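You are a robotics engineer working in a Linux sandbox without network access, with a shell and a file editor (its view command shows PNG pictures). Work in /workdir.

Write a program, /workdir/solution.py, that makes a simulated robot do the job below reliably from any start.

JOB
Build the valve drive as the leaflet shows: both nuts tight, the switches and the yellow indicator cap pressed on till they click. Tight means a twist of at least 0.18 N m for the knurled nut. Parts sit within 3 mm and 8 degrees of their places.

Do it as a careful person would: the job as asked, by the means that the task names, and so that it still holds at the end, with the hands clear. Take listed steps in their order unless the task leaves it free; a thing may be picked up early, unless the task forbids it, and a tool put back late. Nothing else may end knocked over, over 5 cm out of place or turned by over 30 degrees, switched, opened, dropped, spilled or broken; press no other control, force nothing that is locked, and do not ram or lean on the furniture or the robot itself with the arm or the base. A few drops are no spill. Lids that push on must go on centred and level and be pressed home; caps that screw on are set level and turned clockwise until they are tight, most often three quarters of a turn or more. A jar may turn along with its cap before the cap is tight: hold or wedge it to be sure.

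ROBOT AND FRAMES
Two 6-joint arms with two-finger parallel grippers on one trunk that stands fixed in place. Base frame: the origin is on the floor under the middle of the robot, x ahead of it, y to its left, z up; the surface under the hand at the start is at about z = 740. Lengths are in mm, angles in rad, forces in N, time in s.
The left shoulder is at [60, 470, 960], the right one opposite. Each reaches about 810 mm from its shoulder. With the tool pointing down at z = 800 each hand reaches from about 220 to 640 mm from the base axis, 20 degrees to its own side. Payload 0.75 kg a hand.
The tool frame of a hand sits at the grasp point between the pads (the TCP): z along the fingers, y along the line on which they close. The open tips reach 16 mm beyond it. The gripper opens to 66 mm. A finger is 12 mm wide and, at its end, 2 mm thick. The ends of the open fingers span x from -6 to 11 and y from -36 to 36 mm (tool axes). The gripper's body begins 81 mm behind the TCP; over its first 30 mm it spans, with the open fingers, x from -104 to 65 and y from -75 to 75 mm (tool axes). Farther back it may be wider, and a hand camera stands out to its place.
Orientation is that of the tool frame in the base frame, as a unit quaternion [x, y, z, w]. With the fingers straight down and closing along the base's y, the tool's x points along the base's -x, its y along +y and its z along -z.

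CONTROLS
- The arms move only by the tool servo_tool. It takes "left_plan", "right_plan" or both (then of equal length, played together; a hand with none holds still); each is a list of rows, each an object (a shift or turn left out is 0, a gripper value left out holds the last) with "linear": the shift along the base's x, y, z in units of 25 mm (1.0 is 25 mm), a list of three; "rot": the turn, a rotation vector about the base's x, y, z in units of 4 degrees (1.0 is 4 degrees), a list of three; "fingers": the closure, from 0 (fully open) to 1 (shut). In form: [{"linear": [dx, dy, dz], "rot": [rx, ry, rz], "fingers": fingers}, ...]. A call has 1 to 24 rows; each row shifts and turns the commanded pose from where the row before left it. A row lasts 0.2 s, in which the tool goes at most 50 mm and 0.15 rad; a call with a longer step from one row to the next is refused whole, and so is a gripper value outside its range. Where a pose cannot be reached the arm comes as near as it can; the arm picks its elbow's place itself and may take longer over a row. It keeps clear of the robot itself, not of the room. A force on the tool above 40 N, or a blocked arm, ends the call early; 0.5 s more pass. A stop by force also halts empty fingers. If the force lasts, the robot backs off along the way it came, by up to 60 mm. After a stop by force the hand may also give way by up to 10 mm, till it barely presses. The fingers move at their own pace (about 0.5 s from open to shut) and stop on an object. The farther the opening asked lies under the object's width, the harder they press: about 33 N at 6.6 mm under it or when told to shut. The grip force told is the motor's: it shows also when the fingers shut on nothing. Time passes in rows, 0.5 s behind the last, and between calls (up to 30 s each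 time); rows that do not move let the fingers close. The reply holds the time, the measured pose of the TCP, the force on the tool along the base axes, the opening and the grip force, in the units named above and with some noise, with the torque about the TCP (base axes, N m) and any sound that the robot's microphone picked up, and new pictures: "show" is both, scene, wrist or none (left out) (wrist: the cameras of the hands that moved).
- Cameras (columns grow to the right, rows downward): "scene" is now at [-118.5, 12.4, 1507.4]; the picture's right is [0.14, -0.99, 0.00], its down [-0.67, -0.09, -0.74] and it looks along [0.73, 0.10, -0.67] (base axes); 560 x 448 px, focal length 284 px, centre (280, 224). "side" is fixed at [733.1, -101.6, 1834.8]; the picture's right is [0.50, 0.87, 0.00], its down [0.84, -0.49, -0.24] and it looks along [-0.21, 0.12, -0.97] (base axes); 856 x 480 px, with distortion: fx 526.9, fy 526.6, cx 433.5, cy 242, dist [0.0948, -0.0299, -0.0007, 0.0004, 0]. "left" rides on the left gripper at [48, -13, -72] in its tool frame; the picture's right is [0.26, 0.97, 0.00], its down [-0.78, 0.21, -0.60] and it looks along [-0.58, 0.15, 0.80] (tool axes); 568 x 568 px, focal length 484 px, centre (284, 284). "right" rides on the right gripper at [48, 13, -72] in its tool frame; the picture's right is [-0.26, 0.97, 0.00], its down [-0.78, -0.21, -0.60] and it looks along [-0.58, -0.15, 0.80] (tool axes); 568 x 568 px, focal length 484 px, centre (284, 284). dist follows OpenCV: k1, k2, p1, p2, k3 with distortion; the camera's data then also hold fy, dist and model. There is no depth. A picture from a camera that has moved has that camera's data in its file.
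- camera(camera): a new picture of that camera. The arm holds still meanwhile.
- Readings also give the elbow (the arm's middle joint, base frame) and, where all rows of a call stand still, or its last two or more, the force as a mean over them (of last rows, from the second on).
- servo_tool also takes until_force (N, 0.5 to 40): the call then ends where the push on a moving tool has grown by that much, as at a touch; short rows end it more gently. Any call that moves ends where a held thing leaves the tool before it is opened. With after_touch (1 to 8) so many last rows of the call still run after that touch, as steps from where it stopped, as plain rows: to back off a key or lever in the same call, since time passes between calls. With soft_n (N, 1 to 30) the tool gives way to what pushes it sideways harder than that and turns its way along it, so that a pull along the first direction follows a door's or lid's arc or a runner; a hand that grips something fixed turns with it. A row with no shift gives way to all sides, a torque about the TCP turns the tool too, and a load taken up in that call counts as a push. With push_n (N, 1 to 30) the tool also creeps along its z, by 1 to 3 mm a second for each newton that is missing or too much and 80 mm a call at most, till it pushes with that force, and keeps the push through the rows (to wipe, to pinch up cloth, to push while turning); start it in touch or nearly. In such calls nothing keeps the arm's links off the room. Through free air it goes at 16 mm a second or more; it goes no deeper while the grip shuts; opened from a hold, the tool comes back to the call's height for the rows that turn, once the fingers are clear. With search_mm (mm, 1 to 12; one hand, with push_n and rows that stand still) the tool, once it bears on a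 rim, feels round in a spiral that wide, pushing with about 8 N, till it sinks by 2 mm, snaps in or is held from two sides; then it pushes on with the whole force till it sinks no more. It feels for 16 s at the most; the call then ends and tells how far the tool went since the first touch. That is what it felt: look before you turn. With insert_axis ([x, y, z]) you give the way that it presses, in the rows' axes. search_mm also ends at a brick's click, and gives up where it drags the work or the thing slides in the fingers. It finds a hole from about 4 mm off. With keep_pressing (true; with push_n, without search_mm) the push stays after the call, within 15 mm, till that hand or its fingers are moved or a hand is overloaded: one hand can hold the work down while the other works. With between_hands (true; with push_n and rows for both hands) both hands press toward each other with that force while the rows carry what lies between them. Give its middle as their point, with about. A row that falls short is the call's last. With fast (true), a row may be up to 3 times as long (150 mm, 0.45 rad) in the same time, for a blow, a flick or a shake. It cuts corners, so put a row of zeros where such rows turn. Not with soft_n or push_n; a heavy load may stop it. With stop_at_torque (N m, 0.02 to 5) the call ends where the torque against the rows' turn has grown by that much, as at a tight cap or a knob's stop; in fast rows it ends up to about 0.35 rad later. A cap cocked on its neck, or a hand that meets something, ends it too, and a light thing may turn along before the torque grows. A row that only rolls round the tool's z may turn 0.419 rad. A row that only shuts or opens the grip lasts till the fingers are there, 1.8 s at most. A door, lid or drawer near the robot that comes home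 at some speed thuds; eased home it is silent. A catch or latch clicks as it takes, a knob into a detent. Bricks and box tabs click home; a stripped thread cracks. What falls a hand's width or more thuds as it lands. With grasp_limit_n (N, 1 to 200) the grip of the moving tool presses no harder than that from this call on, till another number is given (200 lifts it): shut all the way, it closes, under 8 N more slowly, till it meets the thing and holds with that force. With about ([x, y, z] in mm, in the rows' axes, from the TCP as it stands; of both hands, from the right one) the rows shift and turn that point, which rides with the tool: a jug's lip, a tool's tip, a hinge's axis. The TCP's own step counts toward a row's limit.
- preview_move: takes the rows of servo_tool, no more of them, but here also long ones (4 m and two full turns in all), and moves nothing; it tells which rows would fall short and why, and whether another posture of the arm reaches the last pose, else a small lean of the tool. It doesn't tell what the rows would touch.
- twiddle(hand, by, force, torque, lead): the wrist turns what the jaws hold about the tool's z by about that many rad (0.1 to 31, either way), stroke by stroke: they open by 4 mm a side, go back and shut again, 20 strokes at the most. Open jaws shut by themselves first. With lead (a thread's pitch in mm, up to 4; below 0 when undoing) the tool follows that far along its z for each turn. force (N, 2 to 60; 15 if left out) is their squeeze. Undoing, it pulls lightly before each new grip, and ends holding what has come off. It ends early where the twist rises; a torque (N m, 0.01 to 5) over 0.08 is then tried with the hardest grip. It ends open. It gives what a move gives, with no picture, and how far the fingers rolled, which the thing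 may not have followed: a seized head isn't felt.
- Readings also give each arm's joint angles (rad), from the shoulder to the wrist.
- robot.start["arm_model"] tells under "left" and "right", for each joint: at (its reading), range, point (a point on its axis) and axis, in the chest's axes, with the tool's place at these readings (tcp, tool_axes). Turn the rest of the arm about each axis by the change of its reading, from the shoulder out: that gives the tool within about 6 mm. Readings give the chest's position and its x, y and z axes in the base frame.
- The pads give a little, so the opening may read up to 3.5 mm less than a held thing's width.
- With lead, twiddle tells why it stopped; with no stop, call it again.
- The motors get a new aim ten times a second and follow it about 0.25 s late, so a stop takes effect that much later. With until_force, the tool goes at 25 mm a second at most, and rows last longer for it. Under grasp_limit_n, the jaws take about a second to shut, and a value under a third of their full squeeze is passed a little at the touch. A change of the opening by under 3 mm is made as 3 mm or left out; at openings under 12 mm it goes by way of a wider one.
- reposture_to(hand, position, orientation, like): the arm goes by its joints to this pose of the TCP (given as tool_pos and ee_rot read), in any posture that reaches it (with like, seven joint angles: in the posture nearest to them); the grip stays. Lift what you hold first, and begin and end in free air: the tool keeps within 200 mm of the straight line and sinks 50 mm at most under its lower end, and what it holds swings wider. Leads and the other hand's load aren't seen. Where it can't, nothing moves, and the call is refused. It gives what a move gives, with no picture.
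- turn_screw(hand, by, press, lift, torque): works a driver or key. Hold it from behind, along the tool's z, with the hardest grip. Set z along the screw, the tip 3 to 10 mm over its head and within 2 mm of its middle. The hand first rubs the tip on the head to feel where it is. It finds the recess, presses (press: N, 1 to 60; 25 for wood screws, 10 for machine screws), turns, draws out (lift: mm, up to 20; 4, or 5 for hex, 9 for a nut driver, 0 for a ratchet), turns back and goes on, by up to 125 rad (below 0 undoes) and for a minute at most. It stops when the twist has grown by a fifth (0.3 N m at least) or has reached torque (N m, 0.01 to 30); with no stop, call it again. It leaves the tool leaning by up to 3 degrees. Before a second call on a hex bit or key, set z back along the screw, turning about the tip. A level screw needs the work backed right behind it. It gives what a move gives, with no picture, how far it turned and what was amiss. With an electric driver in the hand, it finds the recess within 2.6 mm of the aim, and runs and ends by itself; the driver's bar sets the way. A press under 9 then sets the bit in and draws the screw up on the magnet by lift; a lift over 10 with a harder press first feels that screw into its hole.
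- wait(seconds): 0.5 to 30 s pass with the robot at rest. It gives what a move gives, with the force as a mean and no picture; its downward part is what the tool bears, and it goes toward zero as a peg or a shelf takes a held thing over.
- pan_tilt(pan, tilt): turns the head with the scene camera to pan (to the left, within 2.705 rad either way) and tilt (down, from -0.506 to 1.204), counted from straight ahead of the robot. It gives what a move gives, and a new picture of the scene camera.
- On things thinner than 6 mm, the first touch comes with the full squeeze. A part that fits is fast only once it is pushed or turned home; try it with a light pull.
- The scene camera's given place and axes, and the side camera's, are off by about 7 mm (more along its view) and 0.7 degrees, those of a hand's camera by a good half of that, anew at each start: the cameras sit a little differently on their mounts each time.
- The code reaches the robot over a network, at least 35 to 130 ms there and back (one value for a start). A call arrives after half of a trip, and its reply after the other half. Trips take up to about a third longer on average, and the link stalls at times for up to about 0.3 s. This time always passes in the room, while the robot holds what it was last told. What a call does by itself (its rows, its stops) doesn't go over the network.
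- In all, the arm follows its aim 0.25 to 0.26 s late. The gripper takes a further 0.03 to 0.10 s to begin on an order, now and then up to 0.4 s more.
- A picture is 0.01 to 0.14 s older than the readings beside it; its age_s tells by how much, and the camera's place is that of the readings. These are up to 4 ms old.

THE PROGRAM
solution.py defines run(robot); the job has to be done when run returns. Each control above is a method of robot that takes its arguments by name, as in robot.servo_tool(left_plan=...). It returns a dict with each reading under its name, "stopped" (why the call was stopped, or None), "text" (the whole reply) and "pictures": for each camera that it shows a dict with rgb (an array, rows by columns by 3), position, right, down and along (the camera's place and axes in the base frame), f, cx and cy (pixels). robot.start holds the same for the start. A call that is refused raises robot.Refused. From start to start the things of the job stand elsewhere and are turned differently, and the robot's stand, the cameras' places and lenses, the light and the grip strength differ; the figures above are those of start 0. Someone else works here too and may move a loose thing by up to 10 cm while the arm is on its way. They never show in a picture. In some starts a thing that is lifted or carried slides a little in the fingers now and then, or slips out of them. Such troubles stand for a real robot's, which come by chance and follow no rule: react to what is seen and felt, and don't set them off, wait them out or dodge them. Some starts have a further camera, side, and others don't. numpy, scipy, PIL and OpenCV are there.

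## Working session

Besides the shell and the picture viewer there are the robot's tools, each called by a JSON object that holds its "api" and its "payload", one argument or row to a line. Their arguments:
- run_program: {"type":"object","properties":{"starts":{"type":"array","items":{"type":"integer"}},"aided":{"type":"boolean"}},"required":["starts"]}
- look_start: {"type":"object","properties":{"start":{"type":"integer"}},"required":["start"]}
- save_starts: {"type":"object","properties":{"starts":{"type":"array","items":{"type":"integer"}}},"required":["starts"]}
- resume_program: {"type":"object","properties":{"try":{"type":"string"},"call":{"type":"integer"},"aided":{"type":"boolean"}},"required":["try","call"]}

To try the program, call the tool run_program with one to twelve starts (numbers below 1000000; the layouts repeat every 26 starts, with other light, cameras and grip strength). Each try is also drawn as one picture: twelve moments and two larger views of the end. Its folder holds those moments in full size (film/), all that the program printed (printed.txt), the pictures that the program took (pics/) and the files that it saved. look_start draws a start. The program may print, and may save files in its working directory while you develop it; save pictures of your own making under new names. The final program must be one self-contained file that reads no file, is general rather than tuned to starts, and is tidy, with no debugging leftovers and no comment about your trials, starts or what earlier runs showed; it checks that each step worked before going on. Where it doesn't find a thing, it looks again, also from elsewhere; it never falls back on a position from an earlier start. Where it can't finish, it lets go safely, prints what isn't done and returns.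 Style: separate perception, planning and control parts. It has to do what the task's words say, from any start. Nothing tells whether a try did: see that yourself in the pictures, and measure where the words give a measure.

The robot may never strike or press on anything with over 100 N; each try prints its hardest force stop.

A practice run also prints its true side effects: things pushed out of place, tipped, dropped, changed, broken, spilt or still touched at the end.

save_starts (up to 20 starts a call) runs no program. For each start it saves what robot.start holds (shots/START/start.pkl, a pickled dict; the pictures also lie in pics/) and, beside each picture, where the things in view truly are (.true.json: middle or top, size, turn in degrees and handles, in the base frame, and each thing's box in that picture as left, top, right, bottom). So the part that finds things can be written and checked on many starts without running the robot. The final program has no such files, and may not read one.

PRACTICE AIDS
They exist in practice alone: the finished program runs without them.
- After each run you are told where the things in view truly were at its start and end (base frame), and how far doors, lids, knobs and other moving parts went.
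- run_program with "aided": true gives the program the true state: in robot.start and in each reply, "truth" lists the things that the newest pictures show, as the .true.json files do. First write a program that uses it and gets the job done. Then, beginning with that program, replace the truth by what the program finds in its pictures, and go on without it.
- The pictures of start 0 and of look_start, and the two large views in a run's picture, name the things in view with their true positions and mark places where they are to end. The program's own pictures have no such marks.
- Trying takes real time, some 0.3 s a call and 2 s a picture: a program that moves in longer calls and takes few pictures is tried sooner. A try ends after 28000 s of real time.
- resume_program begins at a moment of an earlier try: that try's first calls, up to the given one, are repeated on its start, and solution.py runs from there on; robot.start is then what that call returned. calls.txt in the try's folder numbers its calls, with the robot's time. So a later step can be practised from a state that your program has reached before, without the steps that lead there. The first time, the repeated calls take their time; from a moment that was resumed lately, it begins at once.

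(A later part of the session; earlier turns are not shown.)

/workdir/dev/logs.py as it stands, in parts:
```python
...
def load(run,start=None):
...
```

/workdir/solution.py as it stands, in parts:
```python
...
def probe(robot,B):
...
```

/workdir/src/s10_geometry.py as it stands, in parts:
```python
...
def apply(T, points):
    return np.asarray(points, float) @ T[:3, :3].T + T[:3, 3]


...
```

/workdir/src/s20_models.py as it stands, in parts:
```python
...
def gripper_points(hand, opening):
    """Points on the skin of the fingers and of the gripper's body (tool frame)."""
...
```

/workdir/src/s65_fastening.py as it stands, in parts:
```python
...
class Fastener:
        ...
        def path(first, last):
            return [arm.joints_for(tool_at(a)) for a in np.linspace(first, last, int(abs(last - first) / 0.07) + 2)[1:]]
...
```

```bash
cd /workdir; cat src/s60_handling.py src/s65_fastening.py src/s70_building.py
```

```text
from s55_eyes import *  # LINK

# =====================================================================================
# Control: picking parts up, setting them down and guiding them onto their seats
# =====================================================================================

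HOVER = 5.0              # between a held part and the top of its guide


class Handler:
    def __init__(self, eyes):
        self.eyes, self.planner = eyes, eyes.planner
        self.room, self.calibration = eyes.room, eyes.calibration
        self.picked_at = None

    def pick(self, part, transfer):
        """Look at the part from behind the grasp, grip it and lift it."""
        arm, width = self.eyes.use(transfer.hand), transfer.width
        opening = min(width + 2 * PICK_GAP, FULL_OPENING)
        for _ in range(3):
            planned = part.pose @ transfer.grasp
            arm.travel(*self.planner.lookout(arm.hand, planned, opening))
            if not self.eyes.inspect(arm, part):
                self.fail(arm, planned, "the %s is not where it was" % part.kind.name)
            tool = part.pose @ transfer.grasp
            log("look", gap(tool, planned) * [1, 1, 1, 57, 57, 57], part.quality)  # LINK
            if not self.planner.can_grip(arm.hand, tool, width, PICK_GAP, part):
                raise Setback("the %s cannot be gripped as planned" % part.kind.name)
            if norm(gap(tool, planned)[:3]) < 9:
                break
        arm.move(backed_off(tool, 30), opening=opening)
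        if not (arm.move(tool, 12) and arm.settle(tool, side=1.3, height=1.0, turn=1.5 * DEG)):
            if arm.stopped or norm(apply(arm.tool, TIP) - apply(tool, TIP)) > 2.8:
                log("at grasp", gap(arm.tool, tool) * [1, 1, 1, 57, 57, 57], arm.force)  # LINK
                arm.move(backed_off(tool))
                self.fail(arm, tool, "the fingers did not get round the %s" % part.kind.name)
        in_hand = inv(arm.tool) @ part.pose
        arm.grip(0)
        log("closed", arm.opening, width, gap(arm.tool, tool) * [1, 1, 1, 57, 57, 57])  # LINK
        if not width - 4 < arm.opening < width + 2:
            arm.grip(opening)
            arm.move(backed_off(tool))
            self.fail(arm, tool, "the fingers did not close on the %s" % part.kind.name)
        arm.held, arm.width, part.fast, self.picked_at = part, width, False, arm.tool
        arm.in_hand = arm.gripped = centred(in_hand, inv(transfer.grasp))
        arm.move(shifted(arm.tool, self.lift_for(part) * Z), 12)
        self.eyes.check_hold(arm, self.eyes.snap(arm))
        return arm

    def fail(self, arm, tool, reason):
        self.planner.shunned.append((arm.hand, tool))
        raise Setback(reason)

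    def top(self):
        """Height of the assembly as it stands."""
        return float(self.room.assembly.corners()[:, 2].max())

    def lift_for(self, part):
        """How far a part has to go straight up to be free."""
        T = self.room.on_casting(part.pose)
        return max(self.top() + HOVER - T[2, 3], 12) if (np.abs(T[:2, 3]) < [115, 38]).all() else 28.0

    def release(self, arm, finger_gap):
        """Open the fingers and go back to where the part can be seen."""
        part, opening = arm.held, min(arm.width + 2 * finger_gap, FULL_OPENING)
        part.pose, arm.held = arm.tool @ arm.in_hand, None
        arm.grip(opening)
        T, wide = self.planner.lookout(arm.hand, arm.tool, opening)
        arm.move(T, 14)
        if wide > opening:
            arm.grip(wide)

    def placement(self, arm, goals, finger_gap):
        return self.planner.placement(arm.hand, arm.held, arm.in_hand, arm.width, goals, finger_gap)

    def set_down(self, arm, goals):
        """Stand the held part in one of these poses, or else back where it came from."""
        part = arm.held
        for _ in range(3):
            goal, gripped = self.placement(arm, goals, PICK_GAP), arm.gripped
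            if goal is None:
                goal = self.placement(arm, self.planner.resting_poses(part), PICK_GAP)
            tool = self.picked_at if goal is None else goal @ inv(arm.in_hand)
            arm.travel(shifted(tool, 22 * Z))
            self.eyes.check_hold(arm, self.eyes.snap(arm))
            if arm.gripped is gripped:
                break
        tool = tool if goal is None else goal @ inv(arm.in_hand)
        arm.move(shifted(tool, 5 * Z), 10)
        for depth in (1.5, 4.0, 6.5):
            arm.move(shifted(tool, -depth * Z), 4, free=False)
            log("down", depth, gap(arm.tool, tool) * [1, 1, 1, 57, 57, 57])  # LINK
            if arm.stopped or arm.tool[2, 3] > tool[2, 3] - depth + 1.5:
                break
        self.release(arm, PICK_GAP)

    def over(self, arm, rest, height):
        """The tool's pose with the held part at this height over its place (casting's frame)."""
        return self.calibration.casting() @ shifted(rest, (height - rest[2, 3]) * Z) @ inv(arm.in_hand)

    def height(self, arm):
        return self.room.on_casting(arm.tool @ arm.in_hand)[2, 3]

    def look_down(self, arm):
        picture = self.eyes.snap(arm)
        self.eyes.check_hold(arm, picture)
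        self.calibration.loosen(0.4)
        return self.eyes.learn_casting(picture)

    def bring_over(self, arm, step):
        """Carry the held part to high over its seat; the pose (casting's frame) in which it is to be put on."""
        for _ in range(4):
            goal, gripped = self.placement(arm, [self.calibration.casting() @ step.rest], RELEASE_GAP), arm.gripped
            if goal is None:
                raise Setback("the %s cannot be put on as it is held" % step.kind.name)
            rest = self.room.on_casting(goal)
            arm.travel(self.over(arm, rest, max(self.top() + 12, step.entries[0] + 22)))
            self.look_down(arm)
            if arm.gripped is gripped:
                break
        return rest

    def lower(self, arm, rest, height, stride, free=False):
        arm.move(self.over(arm, rest, height), stride, free=free)
        log("lower", height - rest[2, 3], gap(self.room.on_casting(arm.tool @ arm.in_hand), rest) * [1, 1, 1, 57, 57, 57], arm.force, arm.stopped or "")  # LINK

    def thread(self, arm, step, rest, leeway):
        """Lower the held part onto its guides, helping it in where it catches; False if it stays caught."""
        floor, foot = rest[2, 3], arm.in_hand[:3, 3]
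        stages = [(max(entry - 7, floor - 2), (entry - 1.5 + max(entry - 7, floor)) / 2, 4) for entry in step.entries]
        for height, passed, stride in stages + [(floor - 2, floor + 2.5, 8)]:
            if self.height(arm) > height + 2.8:
                self.lower(arm, rest, height, stride)
            if self.height(arm) > passed + leeway:
                arm.push(-8 * Z, foot)
                log("helped", gap(self.room.on_casting(arm.tool @ arm.in_hand), rest) * [1, 1, 1, 57, 57, 57], arm.force)  # LINK
                if self.height(arm) > passed + leeway:
                    return False
        return True

    def put_on(self, arm, step):
        """Guide the held part onto its place, trying anew beside where it catches. It stays in the fingers."""
        rest, gripped, hover = self.bring_over(arm, step), arm.gripped, step.entries[0] + HOVER
        for attempt in range(8):
            aimed = shifted(rest, (0, 0, 1.0, 1.0, 1.0, 1.8, 1.8, 1.8)[attempt] * rot_z(2.2 * attempt) @ X)
            self.lower(arm, aimed, hover + 1, 10, True)
            self.look_down(arm)
            if arm.gripped is not gripped and norm(gap(self.over(arm, rest, hover), arm.tool)[3:]) > 5 * DEG:
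                self.lower(arm, self.room.on_casting(arm.tool @ arm.in_hand), self.top() + 12, 12, True)
                rest, gripped = self.bring_over(arm, step), arm.gripped
                continue
            arm.settle(self.over(arm, aimed, hover), arm.in_hand[:3, 3], side=1.0, height=2.5)
            log("aim", attempt, gap(self.room.on_casting(arm.tool @ arm.in_hand), rest) * [1, 1, 1, 57, 57, 57])  # LINK
            arm.clicked = False
            done = self.thread(arm, step, aimed, 0.2 * attempt)
            self.calibration.loosen(0.5)
            if done:
                return
            self.lower(arm, aimed, hover + 6, 10)
            arm.sync()
        self.lower(arm, rest, self.top() + 12, 12, True)
        self.fail(arm, self.over(arm, rest, rest[2, 3]), "the %s does not go onto its seat" % step.kind.name)

    def free_hands(self):
        """Set down what is held, and take the fingers up out of whatever they are near."""
        for arm in self.eyes.arms.values():
            if arm.held:
                arm.move(shifted(arm.tool, self.lift_for(arm.held) * Z), 12)
                self.set_down(arm, self.planner.resting_poses(arm.held))
            elif self.room.clearance(apply(arm.tool, arm.skin(arm.opening))).min() < 8:
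                if arm.opening < FULL_OPENING - 1 and self.room.clearance(apply(arm.tool, arm.skin(arm.opening))).min() < 1:
                    arm.grip(arm.opening + 2 * RELEASE_GAP)
                arm.move(backed_off(arm.tool), 14)
from s60_handling import *  # LINK

# =====================================================================================
# Control: screwing the nuts tight and pressing parts home
# =====================================================================================

TIGHT = 0.42             # N m as read, well over what is asked and under what the fingers can give


class Fastener:
    def __init__(self, eyes):
        self.eyes, self.planner = eyes, eyes.planner
        self.room, self.calibration = eyes.room, eyes.calibration

    def push_home(self, arm, point, forces):
        """Press a point of the tool straight down, harder and harder, till a click is heard."""
        at = arm.tool
        for force in forces:
            if arm.clicked:
                break
            arm.push(-force * Z, point, at, 6 if force < 36 else 30)
            log("push", force, gap(arm.tool, at) * [1, 1, 1, 57, 57, 57], arm.force, arm.clicked, (arm.stopped or "")[:60])  # LINK
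        arm.push(-1 * Z, point, stride=15)
        self.calibration.loosen(1.0)
        return arm.clicked

    def press_held(self, arm):
        arm.held.fast = self.push_home(arm, arm.in_hand[:3, 3], (14, 21, 27, 32))

    def press(self, step, part):
        """Press a part home with the fingertips on its top."""
        plan = self.planner.pressing(part)
        if plan is None:
            raise Setback("the %s cannot be reached from above" % part.kind.name)
        hand, touch, point = plan
        arm, place = self.eyes.use(hand), self.room.on_casting(part.pose)
        arm.travel(*self.planner.lookout(hand, part.pose @ touch, 40))
        self.eyes.seen_on_casting(self.eyes.snap(arm), part, place)
        tool = part.pose @ touch
        arm.move(shifted(tool, 8 * Z), 12, PRESSED[part.kind][1])
        arm.settle(shifted(tool, 6 * Z), point, side=1.0, height=2.5)
        arm.clicked = False
        arm.move(shifted(tool, -2 * Z), 4, free=False)
        part.fast = self.push_home(arm, point, (18, 26, 32, 44, 58))
        arm.move(backed_off(tool), 14, free=False)
        arm.grip(FULL_OPENING)
        if not part.fast:
            self.planner.shunned.append((hand, tool))
            raise Setback("the %s did not click" % part.kind.name)

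    @staticmethod
    def twist(arm):
        """The clockwise torque on what the fingers hold, going by the wrist's own motor."""
        axis = arm.tool[:3, 2]
        return float(arm.torque @ axis / axis[2])

    def snug(self, arm, tool_at, span):
        """Turn on in small steps while the twist rises; the angle turned, and whether the nut is tight."""
        for angle in np.arange(4 * DEG, min(span, 40 * DEG) + DEG, 4 * DEG):
            arm.follow([arm.joints_for(tool_at(angle))], free=False, rest=2)
            log("snug", angle / DEG, self.twist(arm), arm.torque * 10, arm.opening)  # LINK
            if self.twist(arm) > TIGHT or (angle > 10 * DEG and self.twist(arm) < 0.15):
                break
        return angle, self.twist(arm) > TIGHT

    def tighten(self, step, nut):
        """Screw a nut down till it is tight, planning the strokes anew as it sinks."""
        nut.fast = False
        for _ in range(5):
            if not nut.fast:
                self.screw(step, nut, 4 * np.pi)
        if not nut.fast:
            raise Setback("the nut does not come tight")

    def screw(self, step, nut, most):
        """Turn a nut clockwise stroke by stroke, till it is tight or has gone round by this angle."""
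        low, high = step.seat[2, 3], step.rest[2, 3]
        height = np.clip(self.room.on_casting(nut.pose)[2, 3], low, high)

        def nut_at(angle):
            return pose([*step.seat[:2, 3], max(height - THREAD_PITCH * angle / (2 * np.pi), low)], rot_z(-angle))

        def tool_at(angle):
            return self.calibration.casting() @ nut_at(angle) @ grasp

        def path(first, last):
            return [arm.joints_for(tool_at(a)) for a in np.linspace(first, last, int(abs(last - first) / 0.07) + 2)[1:]]
        plan = self.planner.stroke(nut, self.calibration.casting() @ pose(nut_at(most)[:3, 3]))
        if plan is None:
            raise Setback("the nut cannot be turned")
        hand, grasp, span = plan
        log("stroke", hand, span / DEG, angle_between(grasp[:3, 2], -Z) / DEG)  # LINK
        arm, opening = self.eyes.use(hand), NUT_WIDTH + 2 * STROKE_GAP
        arm.travel(*self.planner.lookout(hand, tool_at(0), opening))
        total, unseen, resisting = 0.0, np.inf, False
        while total < most and not nut.fast:
            if unseen > 2.5:
                if not self.eyes.seen_on_casting(self.eyes.snap(arm), nut, pose(nut_at(0)[:3, 3])):
                    raise Setback("the nut is not seen on its post")
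                height, unseen = np.clip(self.room.on_casting(nut.pose)[2, 3], low, high), 0.0
            if total == 0:
                arm.move(backed_off(tool_at(0), 25), opening=opening)
                arm.move(tool_at(0), 12)
            arm.settle(tool_at(0), side=1.3, height=1.5, turn=2 * DEG)
            arm.grip(0)
            if abs(arm.opening - NUT_WIDTH) > 3.5:
                raise Setback("the fingers did not close on the nut")
            angle, nut.fast = self.snug(arm, tool_at, span) if resisting or height < low + 0.3 else (0.0, False)
            if not nut.fast and angle < span - DEG:
                arm.follow(path(angle, span), 25, free=False, stop_at_torque=0.25)
                short = heading(self.room.on_casting(arm.tool)[:3, 1]) - heading((nut_at(span) @ grasp)[:3, 1])
                angle = span - max((short + 0.2) % (2 * np.pi) - 0.2, 0) * bool(arm.stopped)
                log("turned", angle / DEG, height - low, self.twist(arm), arm.force, gap(arm.tool, tool_at(angle)) * [1, 1, 1, 57, 57, 57], (arm.stopped or "")[:70])  # LINK
            resisting = bool(arm.stopped) or self.twist(arm) > 0.2
            arm.grip(opening)
            self.calibration.loosen(0.5)
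            if not nut.fast:
                arm.sync()
                height, total, unseen = nut_at(angle)[2, 3], total + max(angle, 0.25), unseen + max(angle, 0.6)
                arm.follow(path(angle, 0), swing=0.35 if span > np.pi else ROW_TURN)
        nut.pose = self.calibration.casting() @ (step.seat if nut.fast else nut_at(0))
        arm.move(backed_off(arm.tool), 14)
from s65_fastening import *  # LINK

# =====================================================================================
# The job, step by step
# =====================================================================================

MOST_MOVES = 16          # for one step of the leaflet


class Builder:
    def __init__(self, robot):
        self.room = Room(Calibration())
        self.planner = Planner(self.room)
        self.arms = both_arms(robot, self.planner)
        self.eyes = Eyes(robot, self.arms, self.planner)
        self.handler, self.fastener = Handler(self.eyes), Fastener(self.eyes)

    def candidates(self, step):
        """The parts that could serve for the step, the nearest to its seat first."""
        room, kind = self.room, step.kind
        if kind in room.lost or not room.of_kind(kind):
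            self.eyes.find(kind)
        if not room.of_kind(kind):
            raise Setback("the %s was not found" % kind.name)
        return sorted(room.of_kind(kind), key=lambda part: norm(room.on_casting(part.pose)[:3, 3] - step.seat[:3, 3]))

    def bring(self, step, parts):
        """Move one of the parts onto the step's seat, or to where a better grasp can be had."""
        for part in parts:
            transfer = self.planner.transfer(part, self.room.calibration.casting() @ step.rest)
            if transfer:
                break
        else:
            self.room.lose(parts[0])
            raise Setback("no hand can bring the %s to its seat" % step.kind.name)
        log("transfer", transfer.hand, transfer.seated, "lean", angle_between((part.pose @ transfer.grasp)[:3, 2], -Z) / DEG, part.middle)  # LINK
        arm = self.handler.pick(part, transfer)
        if not transfer.seated:
            self.handler.set_down(arm, [transfer.goal])
            return
        self.handler.put_on(arm, step)
        if part.kind in PRESSED:
            self.fastener.press_held(arm)
        self.handler.release(arm, RELEASE_GAP)
        part.pose = self.room.calibration.casting() @ (step.seat if part.fast else step.rest)

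    def advance(self, step):
        """Make the next move of a step; True once the step is seen to be done."""
        room, parts = self.room, self.candidates(step)
        part, place = parts[0], room.on_casting(parts[0].pose)
        if not step.holds(place):
            self.bring(step, parts)
            return False
        self.eyes.check_on_casting(part, pose([*step.seat[:2, 3], place[2, 3]]))
        if part not in room.parts or not step.holds(room.on_casting(part.pose)):
            raise Setback("the %s is not in its place" % part.kind.name)
        if part.kind is NUT and not (part.fast and room.on_casting(part.pose)[2, 3] < step.seat[2, 3] + 2):
            self.fastener.tighten(step, part)
        elif part.kind in PRESSED and not part.fast:
            self.fastener.press(step, part)
        else:
            room.fit(step, part)
        return step in room.fitted

    def carry_out(self, step):
        reason = "the %s does not stay in its place" % step.kind.name
        log("==", step.kind.name)  # LINK
        for _ in range(MOST_MOVES):
            try:
                self.handler.free_hands()
                if self.advance(step):
                    return
            except Setback as setback:
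                reason = str(setback)
                log("SETBACK", reason)  # LINK
        raise Setback(reason)

    def withdraw(self):
        """Leave both hands empty and clear of the work."""
        for _ in range(3):
            try:
                self.handler.free_hands()
                for arm in self.arms.values():
                    self.eyes.park(arm)
                return
            except Setback as setback:
                print("While withdrawing:", setback)

    def build(self):
        try:
            self.eyes.survey()
            for step in STEPS:
                self.carry_out(step)
        except Setback as setback:
            print("Stopped:", setback)
        finally:
            self.withdraw()
        undone = [step.kind.name for step in STEPS if step not in self.room.fitted]
        print("Not done: " + ", ".join(undone) if undone else "The valve drive is built.")


def run(robot):
    Builder(robot).build()
```

```bash
cd /workdir; cat dev/full.py dev/rig.py dev/logs.py tools/shots.py tools/plan_test.py tools/calls.py; cat solution.py
```

```text
"dev run of the whole builder with logs"
from rig import *
import resource
def attach(robot,B):
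    robot.watch(B.arms); robot.B=B; robot.marks={}
    def log(*a):
        line='%d %.0fs '%(robot.n,robot.t)+' '.join('%.2f'%x if isinstance(x,float) else str(x) for x in a)
        robot.notes.append(line)
        with open('notes.txt','a') as f: f.write(line+'\n')
        if a[0] in('==','SETBACK'): robot.marks[robot.n]=state(B)
    for m in list(sys.modules.values()):
        if getattr(m,'__name__','')[:1]=='s' and m.__name__[1:3].isdigit(): m.log=log
    return log
def state(B):
    room=B.room
    return copy.deepcopy(dict(cal=room.calibration.__dict__,trays={k:t.pose for k,t in room.trays.items()},leaflet=room.leaflet.pose if room.leaflet else None,
        parts=[(q.kind.name,q.pose,q.quality,q.fast) for q in room.parts],fitted=[STEPS.index(s) for s in room.fitted],greys=B.eyes.greys,
        lost={k.name:v for k,v in room.lost.items()},picked_at=B.handler.picked_at,
        arms={h:dict({k:v for k,v in a.__dict__.items() if k in('command','synced','bias','width','gripped','in_hand')},held=room.parts.index(a.held) if a.held in room.parts else None) for h,a in B.arms.items()}))
def put(B,S):
    room=B.room; room.calibration.__dict__.update(S['cal']); by={k.name:k for k in KINDS}; room.casting_found=True
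    room.trays={k:Thing(tray_body(k),T,quality=.8) for k,T in S['trays'].items()}; room.leaflet=Thing(leaflet_body(),S['leaflet'])
    for n,T,q,fast in S['parts']: room.parts.append(Thing(by[n].body,T,by[n],q)); room.parts[-1].fast=fast
    for i in S['fitted']:
        p=Thing(STEPS[i].kind.body,pose(),STEPS[i].kind); room.parts.append(p); room.fit(STEPS[i],p)
    for h,a in B.arms.items():
        s=dict(S['arms'][h]); held=s.pop('held'); a.__dict__.update(s); a.held=None if held is None else room.parts[held]
    B.eyes.greys=S['greys']; room.lost={by[k]:v for k,v in S['lost'].items()}; B.handler.picked_at=S['picked_at']
def go(robot,resume=None,last=len(STEPS),limit=2200):
    robot=Spy(robot); B=Builder(robot); log=attach(robot,B); why=''; t0=time.time()
    adv=B.advance
    def advance(step):
        if robot.t>limit: raise RuntimeError('time')
        return adv(step)
    B.advance=advance
    try:
        if resume:
            D=pickle.load(open('/workdir/runs/%s/log.pkl'%resume[0],'rb')); put(B,D['marks'][resume[1]]); robot.n=resume[1]
        else:
            B.eyes.survey(); log('survey',' '.join('%s:%.2f'%(p.kind.name[:8],p.quality) for p in B.room.parts))
        for step in STEPS[:last]:
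            if step not in B.room.fitted: B.carry_out(step)
    except Setback as s: why=str(s)
    except Exception: why=traceback.format_exc()[-400:]; log(why)
    robot.marks[robot.n]=state(B)
    try: B.withdraw()
    except Exception: why+=traceback.format_exc()[-200:]
    robot.save(marks=robot.marks,**{'final':state(B)})
    print('fitted',len(B.room.fitted),'setbacks',sum('SETBACK' in n for n in robot.notes),'%.0fs'%robot.t,'cpu %.0f'%time.process_time(),'MB',resource.getrusage(resource.RUSAGE_SELF).ru_maxrss//1024,why)
import sys,pickle,time,glob,os,importlib,traceback; sys.path.insert(0,'/workdir/src'); sys.path.insert(0,'/workdir/dev')
_last=sorted(os.path.basename(f)[:-3] for f in glob.glob('/workdir/src/s*.py'))[-1]
exec('from %s import *'%_last)
np.set_printoptions(precision=1,suppress=True,linewidth=200)
class Spy:
    "robot wrapper: keeps the newest truth, and a log of calls"
    def __init__(s,robot):
        s.r=robot; s.start=robot.start; s.Refused=robot.Refused; s.truth={}; s.last=None; s.n=0; s.t=0; s.now=None; s.note(robot.start)
        s.calls=[]; s.shots=[]; s.notes=[]; s.tag=''; s.arms={}
    def note(s,r):
        s.t=r.get('time_s',s.t)
        if r.get('truth'):
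            s.now=r['truth']
            for t in r['truth']:
                k=t['name']; L=s.truth.setdefault(k,[])
                two=k in('spacer sleeve','switch cam','knurled nut','limit switch')
                d=[np.linalg.norm(np.subtract(t['centre'],o['centre'])) for o in L]
                if d and (not two or min(d)<5 or len(L)==2): L[int(np.argmin(d))]=t
                else: L.append(t)
    def __getattr__(s,k):
        f=getattr(s.r,k)
        def g(**kw):
            r=f(**kw); s.n+=1; s.note(r); s.last=r
            fr=sys._getframe(1); st=[]
            while fr and len(st)<9: st.append(fr.f_code.co_name); fr=fr.f_back
            s.calls.append(dict(n=s.n,name=k,stack=st,tag=s.tag,kw=kw,r={a:b for a,b in r.items() if a not in('pictures',)},
                cmd={h:a.command.copy() for h,a in s.arms.items()},sag={h:a.bias.copy() for h,a in s.arms.items()},
                state=next(iter(s.arms.values())).calibration.state.copy() if s.arms else None))
            return r
        return g
    def watch(s,arms):
        s.arms=arms
        for a in arms.values():
            def pic(a=a,f=a.picture):
                p=f(); sh={k:v for k,v in s.last['pictures'][a.hand].items() if k!='rgb'}
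                fr=sys._getframe(1); st=[]
                while fr and len(st)<7: st.append(fr.f_code.co_name); fr=fr.f_back
                room=a.room
                s.shots.append(dict(h=a.hand,tag=s.tag,stack=st,n=s.n,shot=sh,joints=a.joints,opening=a.opening,truth=s.last.get('truth'),cal=copy.deepcopy(a.calibration),
                    held=a.held.kind.name if a.held else None,in_hand=a.in_hand,parts=[(q.kind.name,q.pose) for q in room.parts],fitted=[STEPS.index(f) for f in room.fitted],
                    trays={k:t.pose for k,t in room.trays.items()},leaflet=room.leaflet.pose if room.leaflet else None))
                return p
            a.picture=pic
    def save(s,**more):
        pickle.dump(dict(calls=s.calls,shots=s.shots,truth=s.truth,notes=s.notes,**more),open('log.pkl','wb'))
def tpose(t): return pose(t['centre'][:2]+[t['foot_top_z'][0]],rot_z(t['yaw']*DEG))
import sys,glob,json; sys.path.insert(0,'/workdir/dev')
from rig import *
from viz import *
BYNAME={k.name:k for k in KINDS}
NAMES={'drive motor':MOTOR,'small gear':GEARS[0],'medium gear':GEARS[1],'large gear':GEARS[2],'output wheel':WHEEL,'top plate':TOP_PLATE,'spacer sleeve':SLEEVE,'knurled nut':NUT,'limit switch':SWITCH,'indicator cap':CAP,'switch cam':CAMS[0]}
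def load(run,start=None):
    d=glob.glob('/workdir/runs/%03d_start%s'%(run,'*' if start is None else start))
    if start is None: return [load(run,int(x.split('start')[1])) for x in sorted(d) if os.path.exists(x+'/log.pkl')]
    d=d[0]; D=pickle.load(open(d+'/log.pkl','rb')); D['dir']=d; D['start']=start
    for h in HANDS:
        fs=sorted((f for f in glob.glob(d+'/pics/*_%s.png'%h) if not os.path.basename(f).startswith('000')),key=lambda f:int(os.path.basename(f).split('_')[0]))
        L=[sh for sh in D['shots'] if sh['h']==h]
        for sh,f in zip(L[::-1],fs[::-1]): sh['file']=f; sh['start']=start; sh['D']=D
    return D
def pic_of(sh,cal=None):
    p=Picture(dict(sh['shot'],rgb=cv2.imread(sh['file'])[...,::-1])); cal=cal or sh['cal']; m=cal.mount(sh['h'])
    p.camera=cal.tool(sh['h'],sh['joints'])@m; p.blockers.append((finger_solids(sh['opening']),inv(m),.6)); p.hand=sh['h']; p.joints=sh['joints']
    return p
def reading(c,h): return pose(c['r'][h+'_tool_pos'],Rotation.from_quat(c['r'][h+'_ee_rot']).as_matrix())
"shots.py RUN START n1,n2,... [scale] [cols]: pictures at these calls with the believed things drawn"
import sys; sys.path.insert(0,'/workdir/dev')
from logs import *
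def room_at(sh):
    room=Room(copy.deepcopy(sh['cal'])); room.casting_found=True
    room.trays={k:Thing(tray_body(k),T,quality=.8) for k,T in sh['trays'].items()}
    if sh['leaflet'] is not None: room.leaflet=Thing(leaflet_body(),sh['leaflet'])
    for n,T in sh['parts']: room.parts.append(Thing(BYNAME[n].body,T,BYNAME[n],.8))
    for i in sh['fitted']:
        p=Thing(STEPS[i].kind.body,pose(),STEPS[i].kind); room.parts.append(p); room.fit(STEPS[i],p)
    return room
if __name__=='__main__':
    D=load(int(sys.argv[1]),int(sys.argv[2])); ns=list(map(int,sys.argv[3].split(','))); sc=float(sys.argv[4]) if len(sys.argv)>4 else .8; ims=[]
    for n in ns:
        sh=min(D['shots'],key=lambda s:abs(s['n']-n)); p=pic_of(sh); room=room_at(sh); b=inv(p.camera)
        items=[(t.body,b@t.pose,(0,0,255) if t.kind else (0,255,0)) for t in room.things() if t.kind or t.body is room.assembly] if len(sys.argv)<7 else []
        ims.append(overlay(p,items,sc,text='%d %s %s'%(sh['n'],sh['h'],sh['stack'][2] if len(sh['stack'])>2 else '')))
    sheet(ims,int(sys.argv[5]) if len(sys.argv)>5 else 3)
import sys,time; sys.path.insert(0,'/workdir/src'); sys.path.insert(0,'/workdir/tools')
from s45_planning import *
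import json,glob
def things(s):
    th={}
    for f in glob.glob(f'/workdir/shots/{s}/pics/*.true.json'):
        for t in json.load(open(f))['things']: th[(t['name'],tuple(t['centre']))]=t
    return list(th.values())
NAMES={'drive motor':MOTOR,'small gear':GEARS[0],'medium gear':GEARS[1],'large gear':GEARS[2],'output wheel':WHEEL,'top plate':TOP_PLATE,'spacer sleeve':SLEEVE,'knurled nut':NUT,'limit switch':SWITCH,'indicator cap':CAP}
def room_of(s):
    cal=Calibration(); room=Room(cal); cams=list(CAMS); rng=np.random.default_rng(s)
    for t in things(s):
        if 'casting' in t['name']: cal.set_casting(pose(t['centre'],rot_z(t['yaw']*DEG))); room.casting_found=True; continue
        k=NAMES.get(t['name']) or cams.pop(); R=rot_z(t['yaw']*DEG)
        if k is SWITCH and t['tilt']>45: R=R@rot_x(np.pi/2)
        room.parts.append(Thing(k.body,pose(np.array(t['centre'])-R[:,2]*t['size'][2]/2,R),k))
    c=cal.casting()[:3,3]
    for side in HANDS: room.trays[side]=Thing(tray_body(side),pose([c[0],c[1]-SIDE[side]*280,740]))
    room.leaflet=Thing(leaflet_body(),pose([c[0]+175,c[1]+30,740]))
    return room
if __name__=='__main__':
  for s in map(int,sys.argv[1:] or range(26)):
    room=room_of(s); P=Planner(room); out=[]; t0=time.time()
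    for step in STEPS:
        L=room.of_kind(step.kind)
        if not L: out.append('?'); continue
        part=L[0]; seat=room.calibration.casting()@step.seat; o=''
        for k in range(4):
            trays=room.trays
            if k==0:   # made-up trays may cut through parts
                part.pose=shifted(part.pose,Z*5*(room.floor(part.pose[:3,3])>742 and apply(part.pose,part.corners)[:,2].min()<743))
            tr=P.transfer(part,seat)
            if tr is None: o+='X'; break
            T=tr.goal@tr.grasp; o+='%s%d'%(tr.hand[0].upper(),round(np.degrees(np.arcsin(np.clip(-T[2,0],-1,1))))); part.pose=tr.goal
            if tr.seated: break
        out.append(o); room.fit(step,part)
    print(s,'%.0fs'%(time.time()-t0),' '.join(out),flush=True)
import sys; sys.path.insert(0,'/workdir/dev')
from logs import *
D=load(int(sys.argv[1]),int(sys.argv[2])); a,b=int(sys.argv[3]),int(sys.argv[4]); cal=Calibration(); prev={}
for c in D['calls']:
    for h in HANDS:
        if h+'_plan' in c['kw'] or c['kw'].get('hand')==h:
            q=inverse(h,reading(c,h)); cal.state=c['state']; T=cal.tool(h,q); lead=inverse(h,c['cmd'][h])-q-lag_of(q)[0]
            if a<=c['n']<=b:
                print(c['n'],h[0],'%-8s'%[s for s in c['stack'] if s not in('play','follow','move','<genexpr>','g')][0][:8],len(c['kw'].get(h+'_plan',[])),'tip',apply(T,TIP),'dq',np.round((q-prev.get(h,q))*1e3).astype(int),'lead',np.round(lead*1e3).astype(int),'F',np.round(c['r'][h+'_force']).astype(int),c['r'][h+'_gripper_width'],(c['r']['stopped'] or '')[:70],c['r'].get('heard',''))
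            prev[h]=q
    if c['name']=='camera' and a<=c['n']<=b: print(c['n'],'camera',c['stack'][3:5])
print(q.round(2))
import sys,json; sys.path.insert(0,'/workdir/dev')
from full import *
def layout(robot):
    c=[t for t in robot.start['truth'] if 'casting' in t['name']][0]['centre']; best=None
    for n in range(26):
        for t in json.load(open('/workdir/shots/%d/pics/000_scene.true.json'%n)) if False else TR[n]:
            if 'casting' in t['name']:
                d=norm(np.subtract(t['centre'],c)); best=min(best or (d,n),(d,n))
    return best[1]
TR={}
for n in range(26):
    f=glob.glob('/workdir/shots/%d/**/*scene*.true.json'%n,recursive=True)[0]; j=json.load(open(f)); TR[n]=j if isinstance(j,list) else j['things']
def probe(robot,B):
    out=[]; arm=B.arms['right']; arm.sync()
    for x,y,lean,roll,az in itertools.product(range(130,430,36),(-130,90),(0,25,45,56,-30),(0,90,180),(0,-.6)):
        R=tool_axes(bearing('right',np.array([x,y]))+az,lean*DEG)@rot_z(roll*DEG*.9)
        T=pose([x,y,985],R); Ts=np.array([shifted(T,-11*i*Z) for i in range(23)])
        if (az and roll) or not np.isfinite(strain('right',Ts,0,1.0)).all(): continue
        st=gap(T,arm.command); rows=[dict(linear=(st[:3]/25).tolist(),rot=(st[3:]/4/DEG).tolist())]+[dict(linear=[0,0,-11/25])]*22
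        try: r=robot.r.preview_move(right_plan=rows); out.append((T,r['text']))
        except robot.Refused as e: out.append((T,'REF '+str(e)))
    pickle.dump(out,open('probe.pkl','wb')); print(len(out))
def nutz(robot,B):
    w=B.room.calibration.casting(); return [(t['centre'][2],t['yaw']) for t in robot.now if 'nut' in t['name'] and t['centre'][2]>770]
def forced(arm,tools,forces,point):
    qs=[arm.joints_for(T) for T in tools]; cmds,_=arm.led(qs); out=[]
    for q,c,F in zip(qs,cmds,forces):
        T,J=forward(arm.hand,q+arm.calibration.offsets(arm.hand),True)
        out.append(forward(arm.hand,c+J.T@np.r_[F,np.cross(T[:3,:3]@point,F)]/STIFFNESS))
    return out
def crank(robot,B,log,step,nut,down,drag,rows):
    cast=B.room.calibration.casting(); top=apply(cast,step.rest[:3,3]+14*Z); best=None
    for hand,lean in itertools.product(HANDS,range(20,70,4)):
        R=tool_axes(bearing(hand,top),lean*DEG); point=TIP+4.5*X
        Ts=np.array([pose(top+9*rot_z(a)@X-7*Z-R@point,R) for a in range(6)]); c=B.planner.strain(hand,Ts).max()+(lean/40)**2
        if best is None or c<best[0]: best=c,hand,R,lean
    _,hand,R,lean=best; arm=B.eyes.use(hand); log('crank',hand,lean,down,drag,rows); b=bearing(hand,top)
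    def at(a,z=0): return pose(top+8.5*rot_z(b-a+np.pi)@X+z*Z-R@point,R)
    arm.travel(*B.planner.lookout(hand,at(0),40)); B.eyes.seen_on_casting(B.eyes.snap(arm),nut,step.rest); top=apply(B.room.calibration.casting(),step.rest[:3,3]+14*Z)
    arm.move(at(0,8),12,0); arm.settle(at(0,5),point,side=1,height=2.5); arm.move(at(0,-2),4,free=False); arm.push(-down*Z,point,at(0)); log('touch',apply(arm.tool,point)-top,nutz(robot,B))
    for k in range(4):
        z=apply(arm.tool,point)[2]-top[2]; A=np.arange(1,25)*2*np.pi/rows+k*24*2*np.pi/rows
        arm.play(forced(arm,[at(a,z-a0*.1) for a,a0 in zip(A,A-A[0])],[-down*Z-drag*rot_z(b-a+np.pi)@Y for a in A],point))
        log('c',rot_z(-b)@(apply(arm.tool,point)-top),nutz(robot,B),arm.stopped or '')
    arm.move(backed_off(arm.tool),14,free=False); arm.grip(66); B.eyes.snap(arm); log('end',nutz(robot,B))
def roll(robot,B,log,step,nut,side,length):
    cast=B.room.calibration.casting(); mid=apply(cast,step.rest[:3,3]); best=None
    for hand,lean in itertools.product(HANDS,range(44,70,4)):
        R=tool_axes(bearing(hand,mid),lean*DEG); u=rot_z(bearing(hand,mid))@X
        Ts=np.array([pose(mid+9*Z+s*u-R@TIP,R) for s in (-2,length)]); c=B.planner.strain(hand,Ts).max()+(lean/40)**2
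        if best is None or c<best[0]: best=c,hand,R,lean,u
    _,hand,R,lean,u=best; arm=B.eyes.use(hand); log('roll',hand,lean,side,length); v=np.cross(Z,u)
    def at(s,w=0,z=0): return pose(mid+(10+z)*Z+s*u+w*v-R@TIP,R)
    arm.travel(*B.planner.lookout(hand,at(0),40)); B.eyes.seen_on_casting(B.eyes.snap(arm),nut,step.rest); mid=apply(B.room.calibration.casting(),step.rest[:3,3])
    arm.move(backed_off(at(0),25),opening=33); arm.move(at(0),12); arm.settle(at(0),side=1.3); arm.grip(29); log('touch',apply(arm.tool,TIP)-mid,nutz(robot,B))
    for k in range(4):
        z=min((nutz(robot,B) or [(835,)])[0][0]-835,0); Ts=[]; Fs=[]
        for _ in range(2):
            for s,w in [(s,-1) for s in (0,0,.25,.5,.75,1)]+[(s,1) for s in (1,1,.75,.5,.25,0)]: Ts.append(at(s*length,2*w,z)); Fs.append(side*w*v)
        arm.play(forced(arm,Ts,Fs,TIP)); log('r',rot_z(-heading(u))@(apply(arm.tool,TIP)-mid),nutz(robot,B),arm.stopped or '')
    arm.move(at(0,0,z),8,40,free=False); arm.move(backed_off(arm.tool),14,free=False); B.eyes.snap(arm); log('end',nutz(robot,B))
VAR={22:(crank,8,0,12),14:(crank,8,1.2,12),18:(crank,12,1.,24),4:(crank,8,.8,12),10:(crank,12,.6,12),5:(crank,5,.6,24),0:(roll,2,16),17:(roll,3.5,16),23:(roll,2,22)}
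def run(robot):
    n=layout(robot); robot=Spy(robot); B=Builder(robot); log=attach(robot,B)
    try:
        if n not in VAR: return probe(robot,B)
        scan=B.eyes.scan; B.eyes.scan=lambda side,kinds,c,a,b,*r: scan(side,[NUT],c,1 if side=='left' else 2,1 if side=='left' else 4,*r)
        B.eyes.survey(); B.eyes.scan=scan
        step=max(STEPS[8:10],key=lambda s:min(norm(apply(B.room.calibration.casting(),s.seat[:3,3])-SHOULDER[h]) for h in HANDS))
        B.fastener.tighten=lambda s,p:(VAR[n][0](robot,B,log,s,p,*VAR[n][1:]),1/0)
        B.carry_out(step)
    except ZeroDivisionError: pass
    except Exception: print(traceback.format_exc()[-500:])
    robot.save()
```

```bash
cd /workdir; python3 - <<'E'
import pickle, re, numpy as np
P=pickle.load(open('runs/024_start2/probe.pkl','rb'))
print(len(P))
print(P[0][1])
import sys; sys.path.insert(0,'src')
from s25_kinematics import *
for T,text in P:
    m=re.findall(r'row[s]? (\d+)',text)
    body='body' in text
    print(T[:3,3].round(0), T[:3,2].round(2), T[:3,0].round(2), m[:3], body, len(text))
E
```

```text
93
right hand would fall short: row 14, 15, 16, 17, 18, 19, 20, 21, 22, 23 (row 14: the arm would meet the robot's body; short by 11.0 mm and 0.0 rad; no clear posture reaches the last pose from here)
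[ 130. -130.  985.] [ 0.  0. -1.] [-0.2  -0.98 -0.  ] ['14', '14'] True 197
[ 130. -130.  985.] [ 0.  0. -1.] [-0.72 -0.69 -0.  ] ['14', '14'] True 197
[ 130. -130.  985.] [ 0.  0. -1.] [-1.    0.05 -0.  ] ['14', '14'] True 197
[ 130. -130.  985.] [ 0.3   0.29 -0.91] [-0.65 -0.63 -0.42] ['14', '14'] True 197
[ 130. -130.  985.] [-0.1  -0.49 -0.87] [-0.17 -0.85  0.5 ] ['14', '14'] True 197
[ 130. -130.  985.] [-0.36 -0.35 -0.87] [-0.62 -0.6   0.5 ] ['14', '14'] True 197
[ 130. -130.  985.] [-0.1  -0.49 -0.87] [-0.99  0.07  0.08] ['12', '12'] True 204
[130.  90. 985.] [ 0.05  0.42 -0.91] [-0.11 -0.9  -0.42] ['14', '14'] True 197
[130.  90. 985.] [ 0.28  0.32 -0.91] [-0.6  -0.68 -0.42] ['14', '14'] True 197
[130.  90. 985.] [ 0.05  0.42 -0.91] [-1.   -0.02 -0.07] ['13', '13'] True 201
[130.  90. 985.] [ 0.47  0.53 -0.71] [-0.47 -0.53 -0.71] ['14', '14'] True 197
[ 166. -130.  985.] [ 0.  0. -1.] [-0.3  -0.95 -0.  ] ['14', '14'] True 197
[ 166. -130.  985.] [ 0.  0. -1.] [-0.78 -0.62 -0.  ] ['14', '14'] True 197
[ 166. -130.  985.] [ 0.  0. -1.] [-0.99  0.14 -0.  ] ['14', '14'] True 197
[ 166. -130.  985.] [ 0.33  0.26 -0.91] [-0.71 -0.56 -0.42] ['14', '14'] True 197
[ 166. -130.  985.] [-0.15 -0.48 -0.87] [-0.26 -0.83  0.5 ] ['14', '14'] True 197
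[ 166. -130.  985.] [-0.39 -0.31 -0.87] [-0.68 -0.54  0.5 ] ['14', '14'] True 197
[ 166. -130.  985.] [-0.15 -0.48 -0.87] [-0.98  0.16  0.08] ['12', '12'] True 204
[166.  90. 985.] [ 0.08  0.42 -0.91] [-0.17 -0.89 -0.42] ['14', '14'] True 197
[166.  90. 985.] [ 0.3   0.3  -0.91] [-0.64 -0.64 -0.42] ['14', '14'] True 197
[166.  90. 985.] [ 0.08  0.42 -0.91] [-1.    0.04 -0.07] ['13', '13'] True 201
[166.  90. 985.] [ 0.5   0.5  -0.71] [-0.5  -0.5  -0.71] ['14', '14'] True 197
[ 202. -130.  985.] [ 0.  0. -1.] [-0.39 -0.92 -0.  ] ['14', '14'] True 197
[ 202. -130.  985.] [ 0.  0. -1.] [-0.84 -0.54 -0.  ] ['14', '14'] True 197
[ 202. -130.  985.] [ 0.  0. -1.] [-0.97  0.24 -0.  ] ['16', '16'] True 266
[ 202. -130.  985.] [ 0.35  0.23 -0.91] [-0.76 -0.49 -0.42] ['14', '14'] True 196
[ 202. -130.  985.] [-0.19 -0.46 -0.87] [-0.33 -0.8   0.5 ] ['14', '14'] True 197
[ 202. -130.  985.] [-0.42 -0.27 -0.87] [-0.73 -0.47  0.5 ] ['14', '14'] True 273
[ 202. -130.  985.] [-0.19 -0.46 -0.87] [-0.96  0.26  0.08] ['20', '20'] True 252
[202.  90. 985.] [ 0.1   0.41 -0.91] [-0.22 -0.88 -0.42] ['14', '14'] True 197
[202.  90. 985.] [ 0.32  0.28 -0.91] [-0.68 -0.6  -0.42] ['14', '14'] True 197
[202.  90. 985.] [ 0.1   0.41 -0.91] [-0.99  0.11 -0.07] ['16', '16'] True 268
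[202.  90. 985.] [ 0.53  0.47 -0.71] [-0.53 -0.47 -0.71] ['14', '14'] True 196
[202.  90. 985.] [ 0.62  0.55 -0.56] [-0.42 -0.37 -0.83] ['14', '14'] True 196
[ 238. -130.  985.] [ 0.  0. -1.] [-0.46 -0.89 -0.  ] ['19', '19'] True 254
[ 238. -130.  985.] [ 0.  0. -1.] [-0.88 -0.47 -0.  ] ['23', '23'] True 238
[ 238. -130.  985.] [ 0.  0. -1.] [-0.95  0.32 -0.  ] [] False 21
[ 238. -130.  985.] [ 0.37  0.2  -0.91] [-0.8  -0.43 -0.42] ['18', '18'] True 259
[ 238. -130.  985.] [-0.23 -0.44 -0.87] [-0.4  -0.77  0.5 ] [] False 21
[ 238. -130.  985.] [-0.44 -0.23 -0.87] [-0.76 -0.41  0.5 ] [] False 21
[ 238. -130.  985.] [-0.23 -0.44 -0.87] [-0.94  0.34  0.08] [] False 21
[238.  90. 985.] [ 0.13  0.4  -0.91] [-0.27 -0.86 -0.42] ['17', '17'] True 262
[238.  90. 985.] [ 0.33  0.26 -0.91] [-0.71 -0.56 -0.42] ['18', '18'] True 260
[238.  90. 985.] [ 0.13  0.4  -0.91] [-0.98  0.16 -0.07] ['21', '21'] True 247
[238.  90. 985.] [ 0.56  0.44 -0.71] [-0.56 -0.44 -0.71] ['16', '16'] True 188
[238.  90. 985.] [ 0.65  0.51 -0.56] [-0.44 -0.34 -0.83] ['15', '15'] True 193
[ 274. -130.  985.] [ 0.  0. -1.] [-0.53 -0.85 -0.  ] [] False 21
[ 274. -130.  985.] [ 0.  0. -1.] [-0.92 -0.4  -0.  ] [] False 21
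[ 274. -130.  985.] [ 0.  0. -1.] [-0.92  0.39 -0.  ] [] False 21
[ 274. -130.  985.] [ 0.39  0.17 -0.91] [-0.83 -0.36 -0.42] [] False 21
[ 274. -130.  985.] [-0.27 -0.42 -0.87] [-0.46 -0.73  0.5 ] [] False 21
[ 274. -130.  985.] [-0.46 -0.2  -0.87] [-0.79 -0.34  0.5 ] [] False 21
[ 274. -130.  985.] [-0.27 -0.42 -0.87] [-0.91  0.41  0.08] [] False 21
[274.  90. 985.] [ 0.15  0.39 -0.91] [-0.32 -0.85 -0.42] [] False 21
[274.  90. 985.] [ 0.35  0.24 -0.91] [-0.75 -0.52 -0.42] [] False 21
[274.  90. 985.] [ 0.15  0.39 -0.91] [-0.97  0.22 -0.07] [] False 21
[274.  90. 985.] [ 0.58  0.4  -0.71] [-0.58 -0.4  -0.71] ['17', '17'] True 262
[274.  90. 985.] [ 0.68  0.47 -0.56] [-0.46 -0.32 -0.83] ['15', '15'] True 270
[ 310. -130.  985.] [ 0.  0. -1.] [-0.59 -0.81 -0.  ] [] False 21
[ 310. -130.  985.] [ 0.  0. -1.] [-0.94 -0.33 -0.  ] [] False 21
[ 310. -130.  985.] [ 0.  0. -1.] [-0.89  0.46 -0.  ] [] False 21
[ 310. -130.  985.] [ 0.4   0.14 -0.91] [-0.86 -0.3  -0.42] [] False 21
[ 310. -130.  985.] [-0.3  -0.4  -0.87] [-0.51 -0.7   0.5 ] [] False 21
[ 310. -130.  985.] [-0.47 -0.17 -0.87] [-0.82 -0.29  0.5 ] [] False 21
[ 310. -130.  985.] [-0.3  -0.4  -0.87] [-0.88  0.48  0.08] [] False 21
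[310.  90. 985.] [ 0.17  0.39 -0.91] [-0.37 -0.83 -0.42] [] False 21
[310.  90. 985.] [ 0.36  0.22 -0.91] [-0.77 -0.47 -0.42] [] False 21
[310.  90. 985.] [ 0.17  0.39 -0.91] [-0.96  0.27 -0.07] [] False 21
[310.  90. 985.] [ 0.6   0.37 -0.71] [-0.6  -0.37 -0.71] [] False 21
[310.  90. 985.] [ 0.71  0.43 -0.56] [-0.48 -0.29 -0.83] ['20', '20'] True 253
[ 346. -130.  985.] [ 0.  0. -1.] [-0.64 -0.77 -0.  ] [] False 21
[ 346. -130.  985.] [ 0.  0. -1.] [-0.96 -0.27 -0.  ] [] False 21
[ 346. -130.  985.] [ 0.  0. -1.] [-0.86  0.52 -0.  ] [] False 21
[ 346. -130.  985.] [ 0.41  0.11 -0.91] [-0.87 -0.24 -0.42] [] False 21
[ 346. -130.  985.] [-0.48 -0.13 -0.87] [-0.83 -0.23  0.5 ] [] False 21
[346.  90. 985.] [ 0.19  0.38 -0.91] [-0.41 -0.81 -0.42] [] False 21
[346.  90. 985.] [ 0.37  0.2  -0.91] [-0.8  -0.43 -0.42] [] False 21
[346.  90. 985.] [ 0.19  0.38 -0.91] [-0.94  0.32 -0.07] [] False 21
[346.  90. 985.] [ 0.62  0.34 -0.71] [-0.62 -0.34 -0.71] [] False 21
[346.  90. 985.] [ 0.73  0.4  -0.56] [-0.49 -0.27 -0.83] [] False 21
[ 382. -130.  985.] [ 0.  0. -1.] [-0.69 -0.73 -0.  ] [] False 21
[ 382. -130.  985.] [ 0.  0. -1.] [-0.98 -0.21 -0.  ] [] False 21
[ 382. -130.  985.] [ 0.  0. -1.] [-0.82  0.57 -0.  ] [] False 21
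[ 382. -130.  985.] [ 0.41  0.09 -0.91] [-0.89 -0.19 -0.42] [] False 21
[382.  90. 985.] [ 0.64  0.31 -0.71] [-0.64 -0.31 -0.71] [] False 21
[382.  90. 985.] [ 0.75  0.36 -0.56] [-0.5  -0.24 -0.83] [] False 21
[ 418. -130.  985.] [ 0.  0. -1.] [-0.73 -0.69 -0.  ] [] False 21
[ 418. -130.  985.] [ 0.  0. -1.] [-0.99 -0.16 -0.  ] [] False 21
[ 418. -130.  985.] [ 0.  0. -1.] [-0.79  0.61 -0.  ] [] False 21
[ 418. -130.  985.] [ 0.42  0.07 -0.91] [-0.89 -0.14 -0.42] [] False 21
[ 418. -130.  985.] [ 0.7   0.11 -0.71] [-0.7  -0.11 -0.71] [] False 21
[418.  90. 985.] [ 0.65  0.28 -0.71] [-0.65 -0.28 -0.71] [] False 21
[418.  90. 985.] [ 0.76  0.32 -0.56] [-0.51 -0.22 -0.83] [] False 21
```

```bash
cd /workdir; cat > /tmp/deck.py <<'E'
import pickle, re, numpy as np
P=pickle.load(open('runs/024_start2/probe.pkl','rb'))
import sys; sys.path.insert(0,'src')
from s25_kinematics import *
pts=np.vstack(gripper_points('right',66))
extra=np.array([(x,y,z) for x in(-30,30) for y in (-35,35) for z in (-140,-170,-200,-225)])
pts=np.vstack([pts,extra])
rows=[]
for T,text in P:
    m=re.findall(r'row[s]? (\d+)',text); k=int(m[0]) if m else 99
    rows.append((T,k))
best=[]
for X0 in range(170,250,5):
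  for Z0 in range(810,860,3):
    err=0;late=0
    for T,k in rows:
        w=apply(T,pts); w=w[w[:,0]<X0]
        kk=99 if not len(w) else int(np.ceil((w[:,2].min()-Z0)/11))+1
        kk=99 if kk>23 else kk
        d=min(kk,24)-min(k,24); err+=abs(d); late=max(late,d)
    best.append((err,X0,Z0,late))
print(sorted(best)[:8]); print(sorted(b for b in best if b[3]<=0)[:5])
for p,zv,h in (((274,137,831.6),(.56,.37,-.75),'right'),((279,-4,798),(.78,.37,-.5),'left')): print(np.array(p)-200*np.array(zv))
E
python3 /tmp/deck.py; python3 - <<'E'
import json,glob
import numpy as np
xs=[]
for n in range(26):
    th={}
    for f in glob.glob(f'/workdir/shots/{n}/pics/*.true.json'):
        j=json.load(open(f))
        for t in j['things']: th[(t['name'],tuple(t['centre']))]=t
    c=[t for t in th.values() if 'casting' in t['name']][0]
    print(n,c['centre'],c['yaw'],'min x',min(t['centre'][0] for t in th.values()),'max x',max(t['centre'][0] for t in th.values()))
E
```

```text
[(12, 175, 834, 2), (16, 170, 834, 2), (18, 175, 831, 2), (20, 180, 831, 1), (21, 180, 828, 1), (22, 180, 834, 0), (24, 170, 831, 3), (24, 175, 828, 2)]
[(22, 180, 834, 0), (36, 185, 834, 0), (49, 180, 837, 0), (54, 190, 834, 0), (59, 180, 840, 0)]
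[162.   63.  981.6]
[123. -78. 898.]
0 [476.0, 11.0, 788.0] 9.0 min x 396.0 max x 631.0
1 [474.0, 53.0, 788.0] 180.0 min x 395.0 max x 633.0
2 [416.0, 132.0, 788.0] 42.0 min x 305.0 max x 524.0
3 [502.0, 79.0, 788.0] -64.0 min x 353.0 max x 584.0
4 [540.0, -11.0, 788.0] 14.0 min x 448.0 max x 692.0
5 [519.0, 61.0, 788.0] -7.0 min x 395.0 max x 633.0
6 [555.0, -15.0, 788.0] 134.0 min x 482.0 max x 684.0
7 [539.0, -65.0, 788.0] 177.0 min x 447.0 max x 668.0
8 [507.0, 130.0, 788.0] 165.0 min x 398.0 max x 633.0
9 [509.0, 164.0, 788.0] -96.0 min x 342.0 max x 570.0
10 [481.0, 37.0, 788.0] -105.0 min x 396.0 max x 606.0
11 [455.0, 82.0, 788.0] 17.0 min x 381.0 max x 600.0
12 [485.0, 148.0, 788.0] -36.0 min x 396.0 max x 631.0
13 [553.0, 128.0, 788.0] 106.0 min x 394.0 max x 635.0
14 [560.0, 94.0, 788.0] -4.0 min x 446.0 max x 660.0
15 [535.0, -27.0, 788.0] -145.0 min x 454.0 max x 659.0
16 [525.0, 113.0, 788.0] 164.0 min x 357.0 max x 633.0
17 [497.0, 11.0, 788.0] -13.0 min x 397.0 max x 639.0
18 [577.0, 11.0, 788.0] 14.0 min x 438.0 max x 674.0
19 [498.0, 29.0, 788.0] 38.0 min x 406.0 max x 632.0
20 [462.0, -20.0, 788.0] 169.0 min x 431.0 max x 638.0
21 [496.0, 176.0, 788.0] 170.0 min x 397.0 max x 616.0
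22 [516.0, -49.0, 788.0] 20.0 min x 446.0 max x 683.0
23 [441.0, 109.0, 788.0] -13.0 min x 347.0 max x 583.0
24 [477.0, -163.0, 788.0] -170.0 min x 348.0 max x 587.0
25 [494.0, 187.0, 788.0] -91.0 min x 395.0 max x 634.0
```

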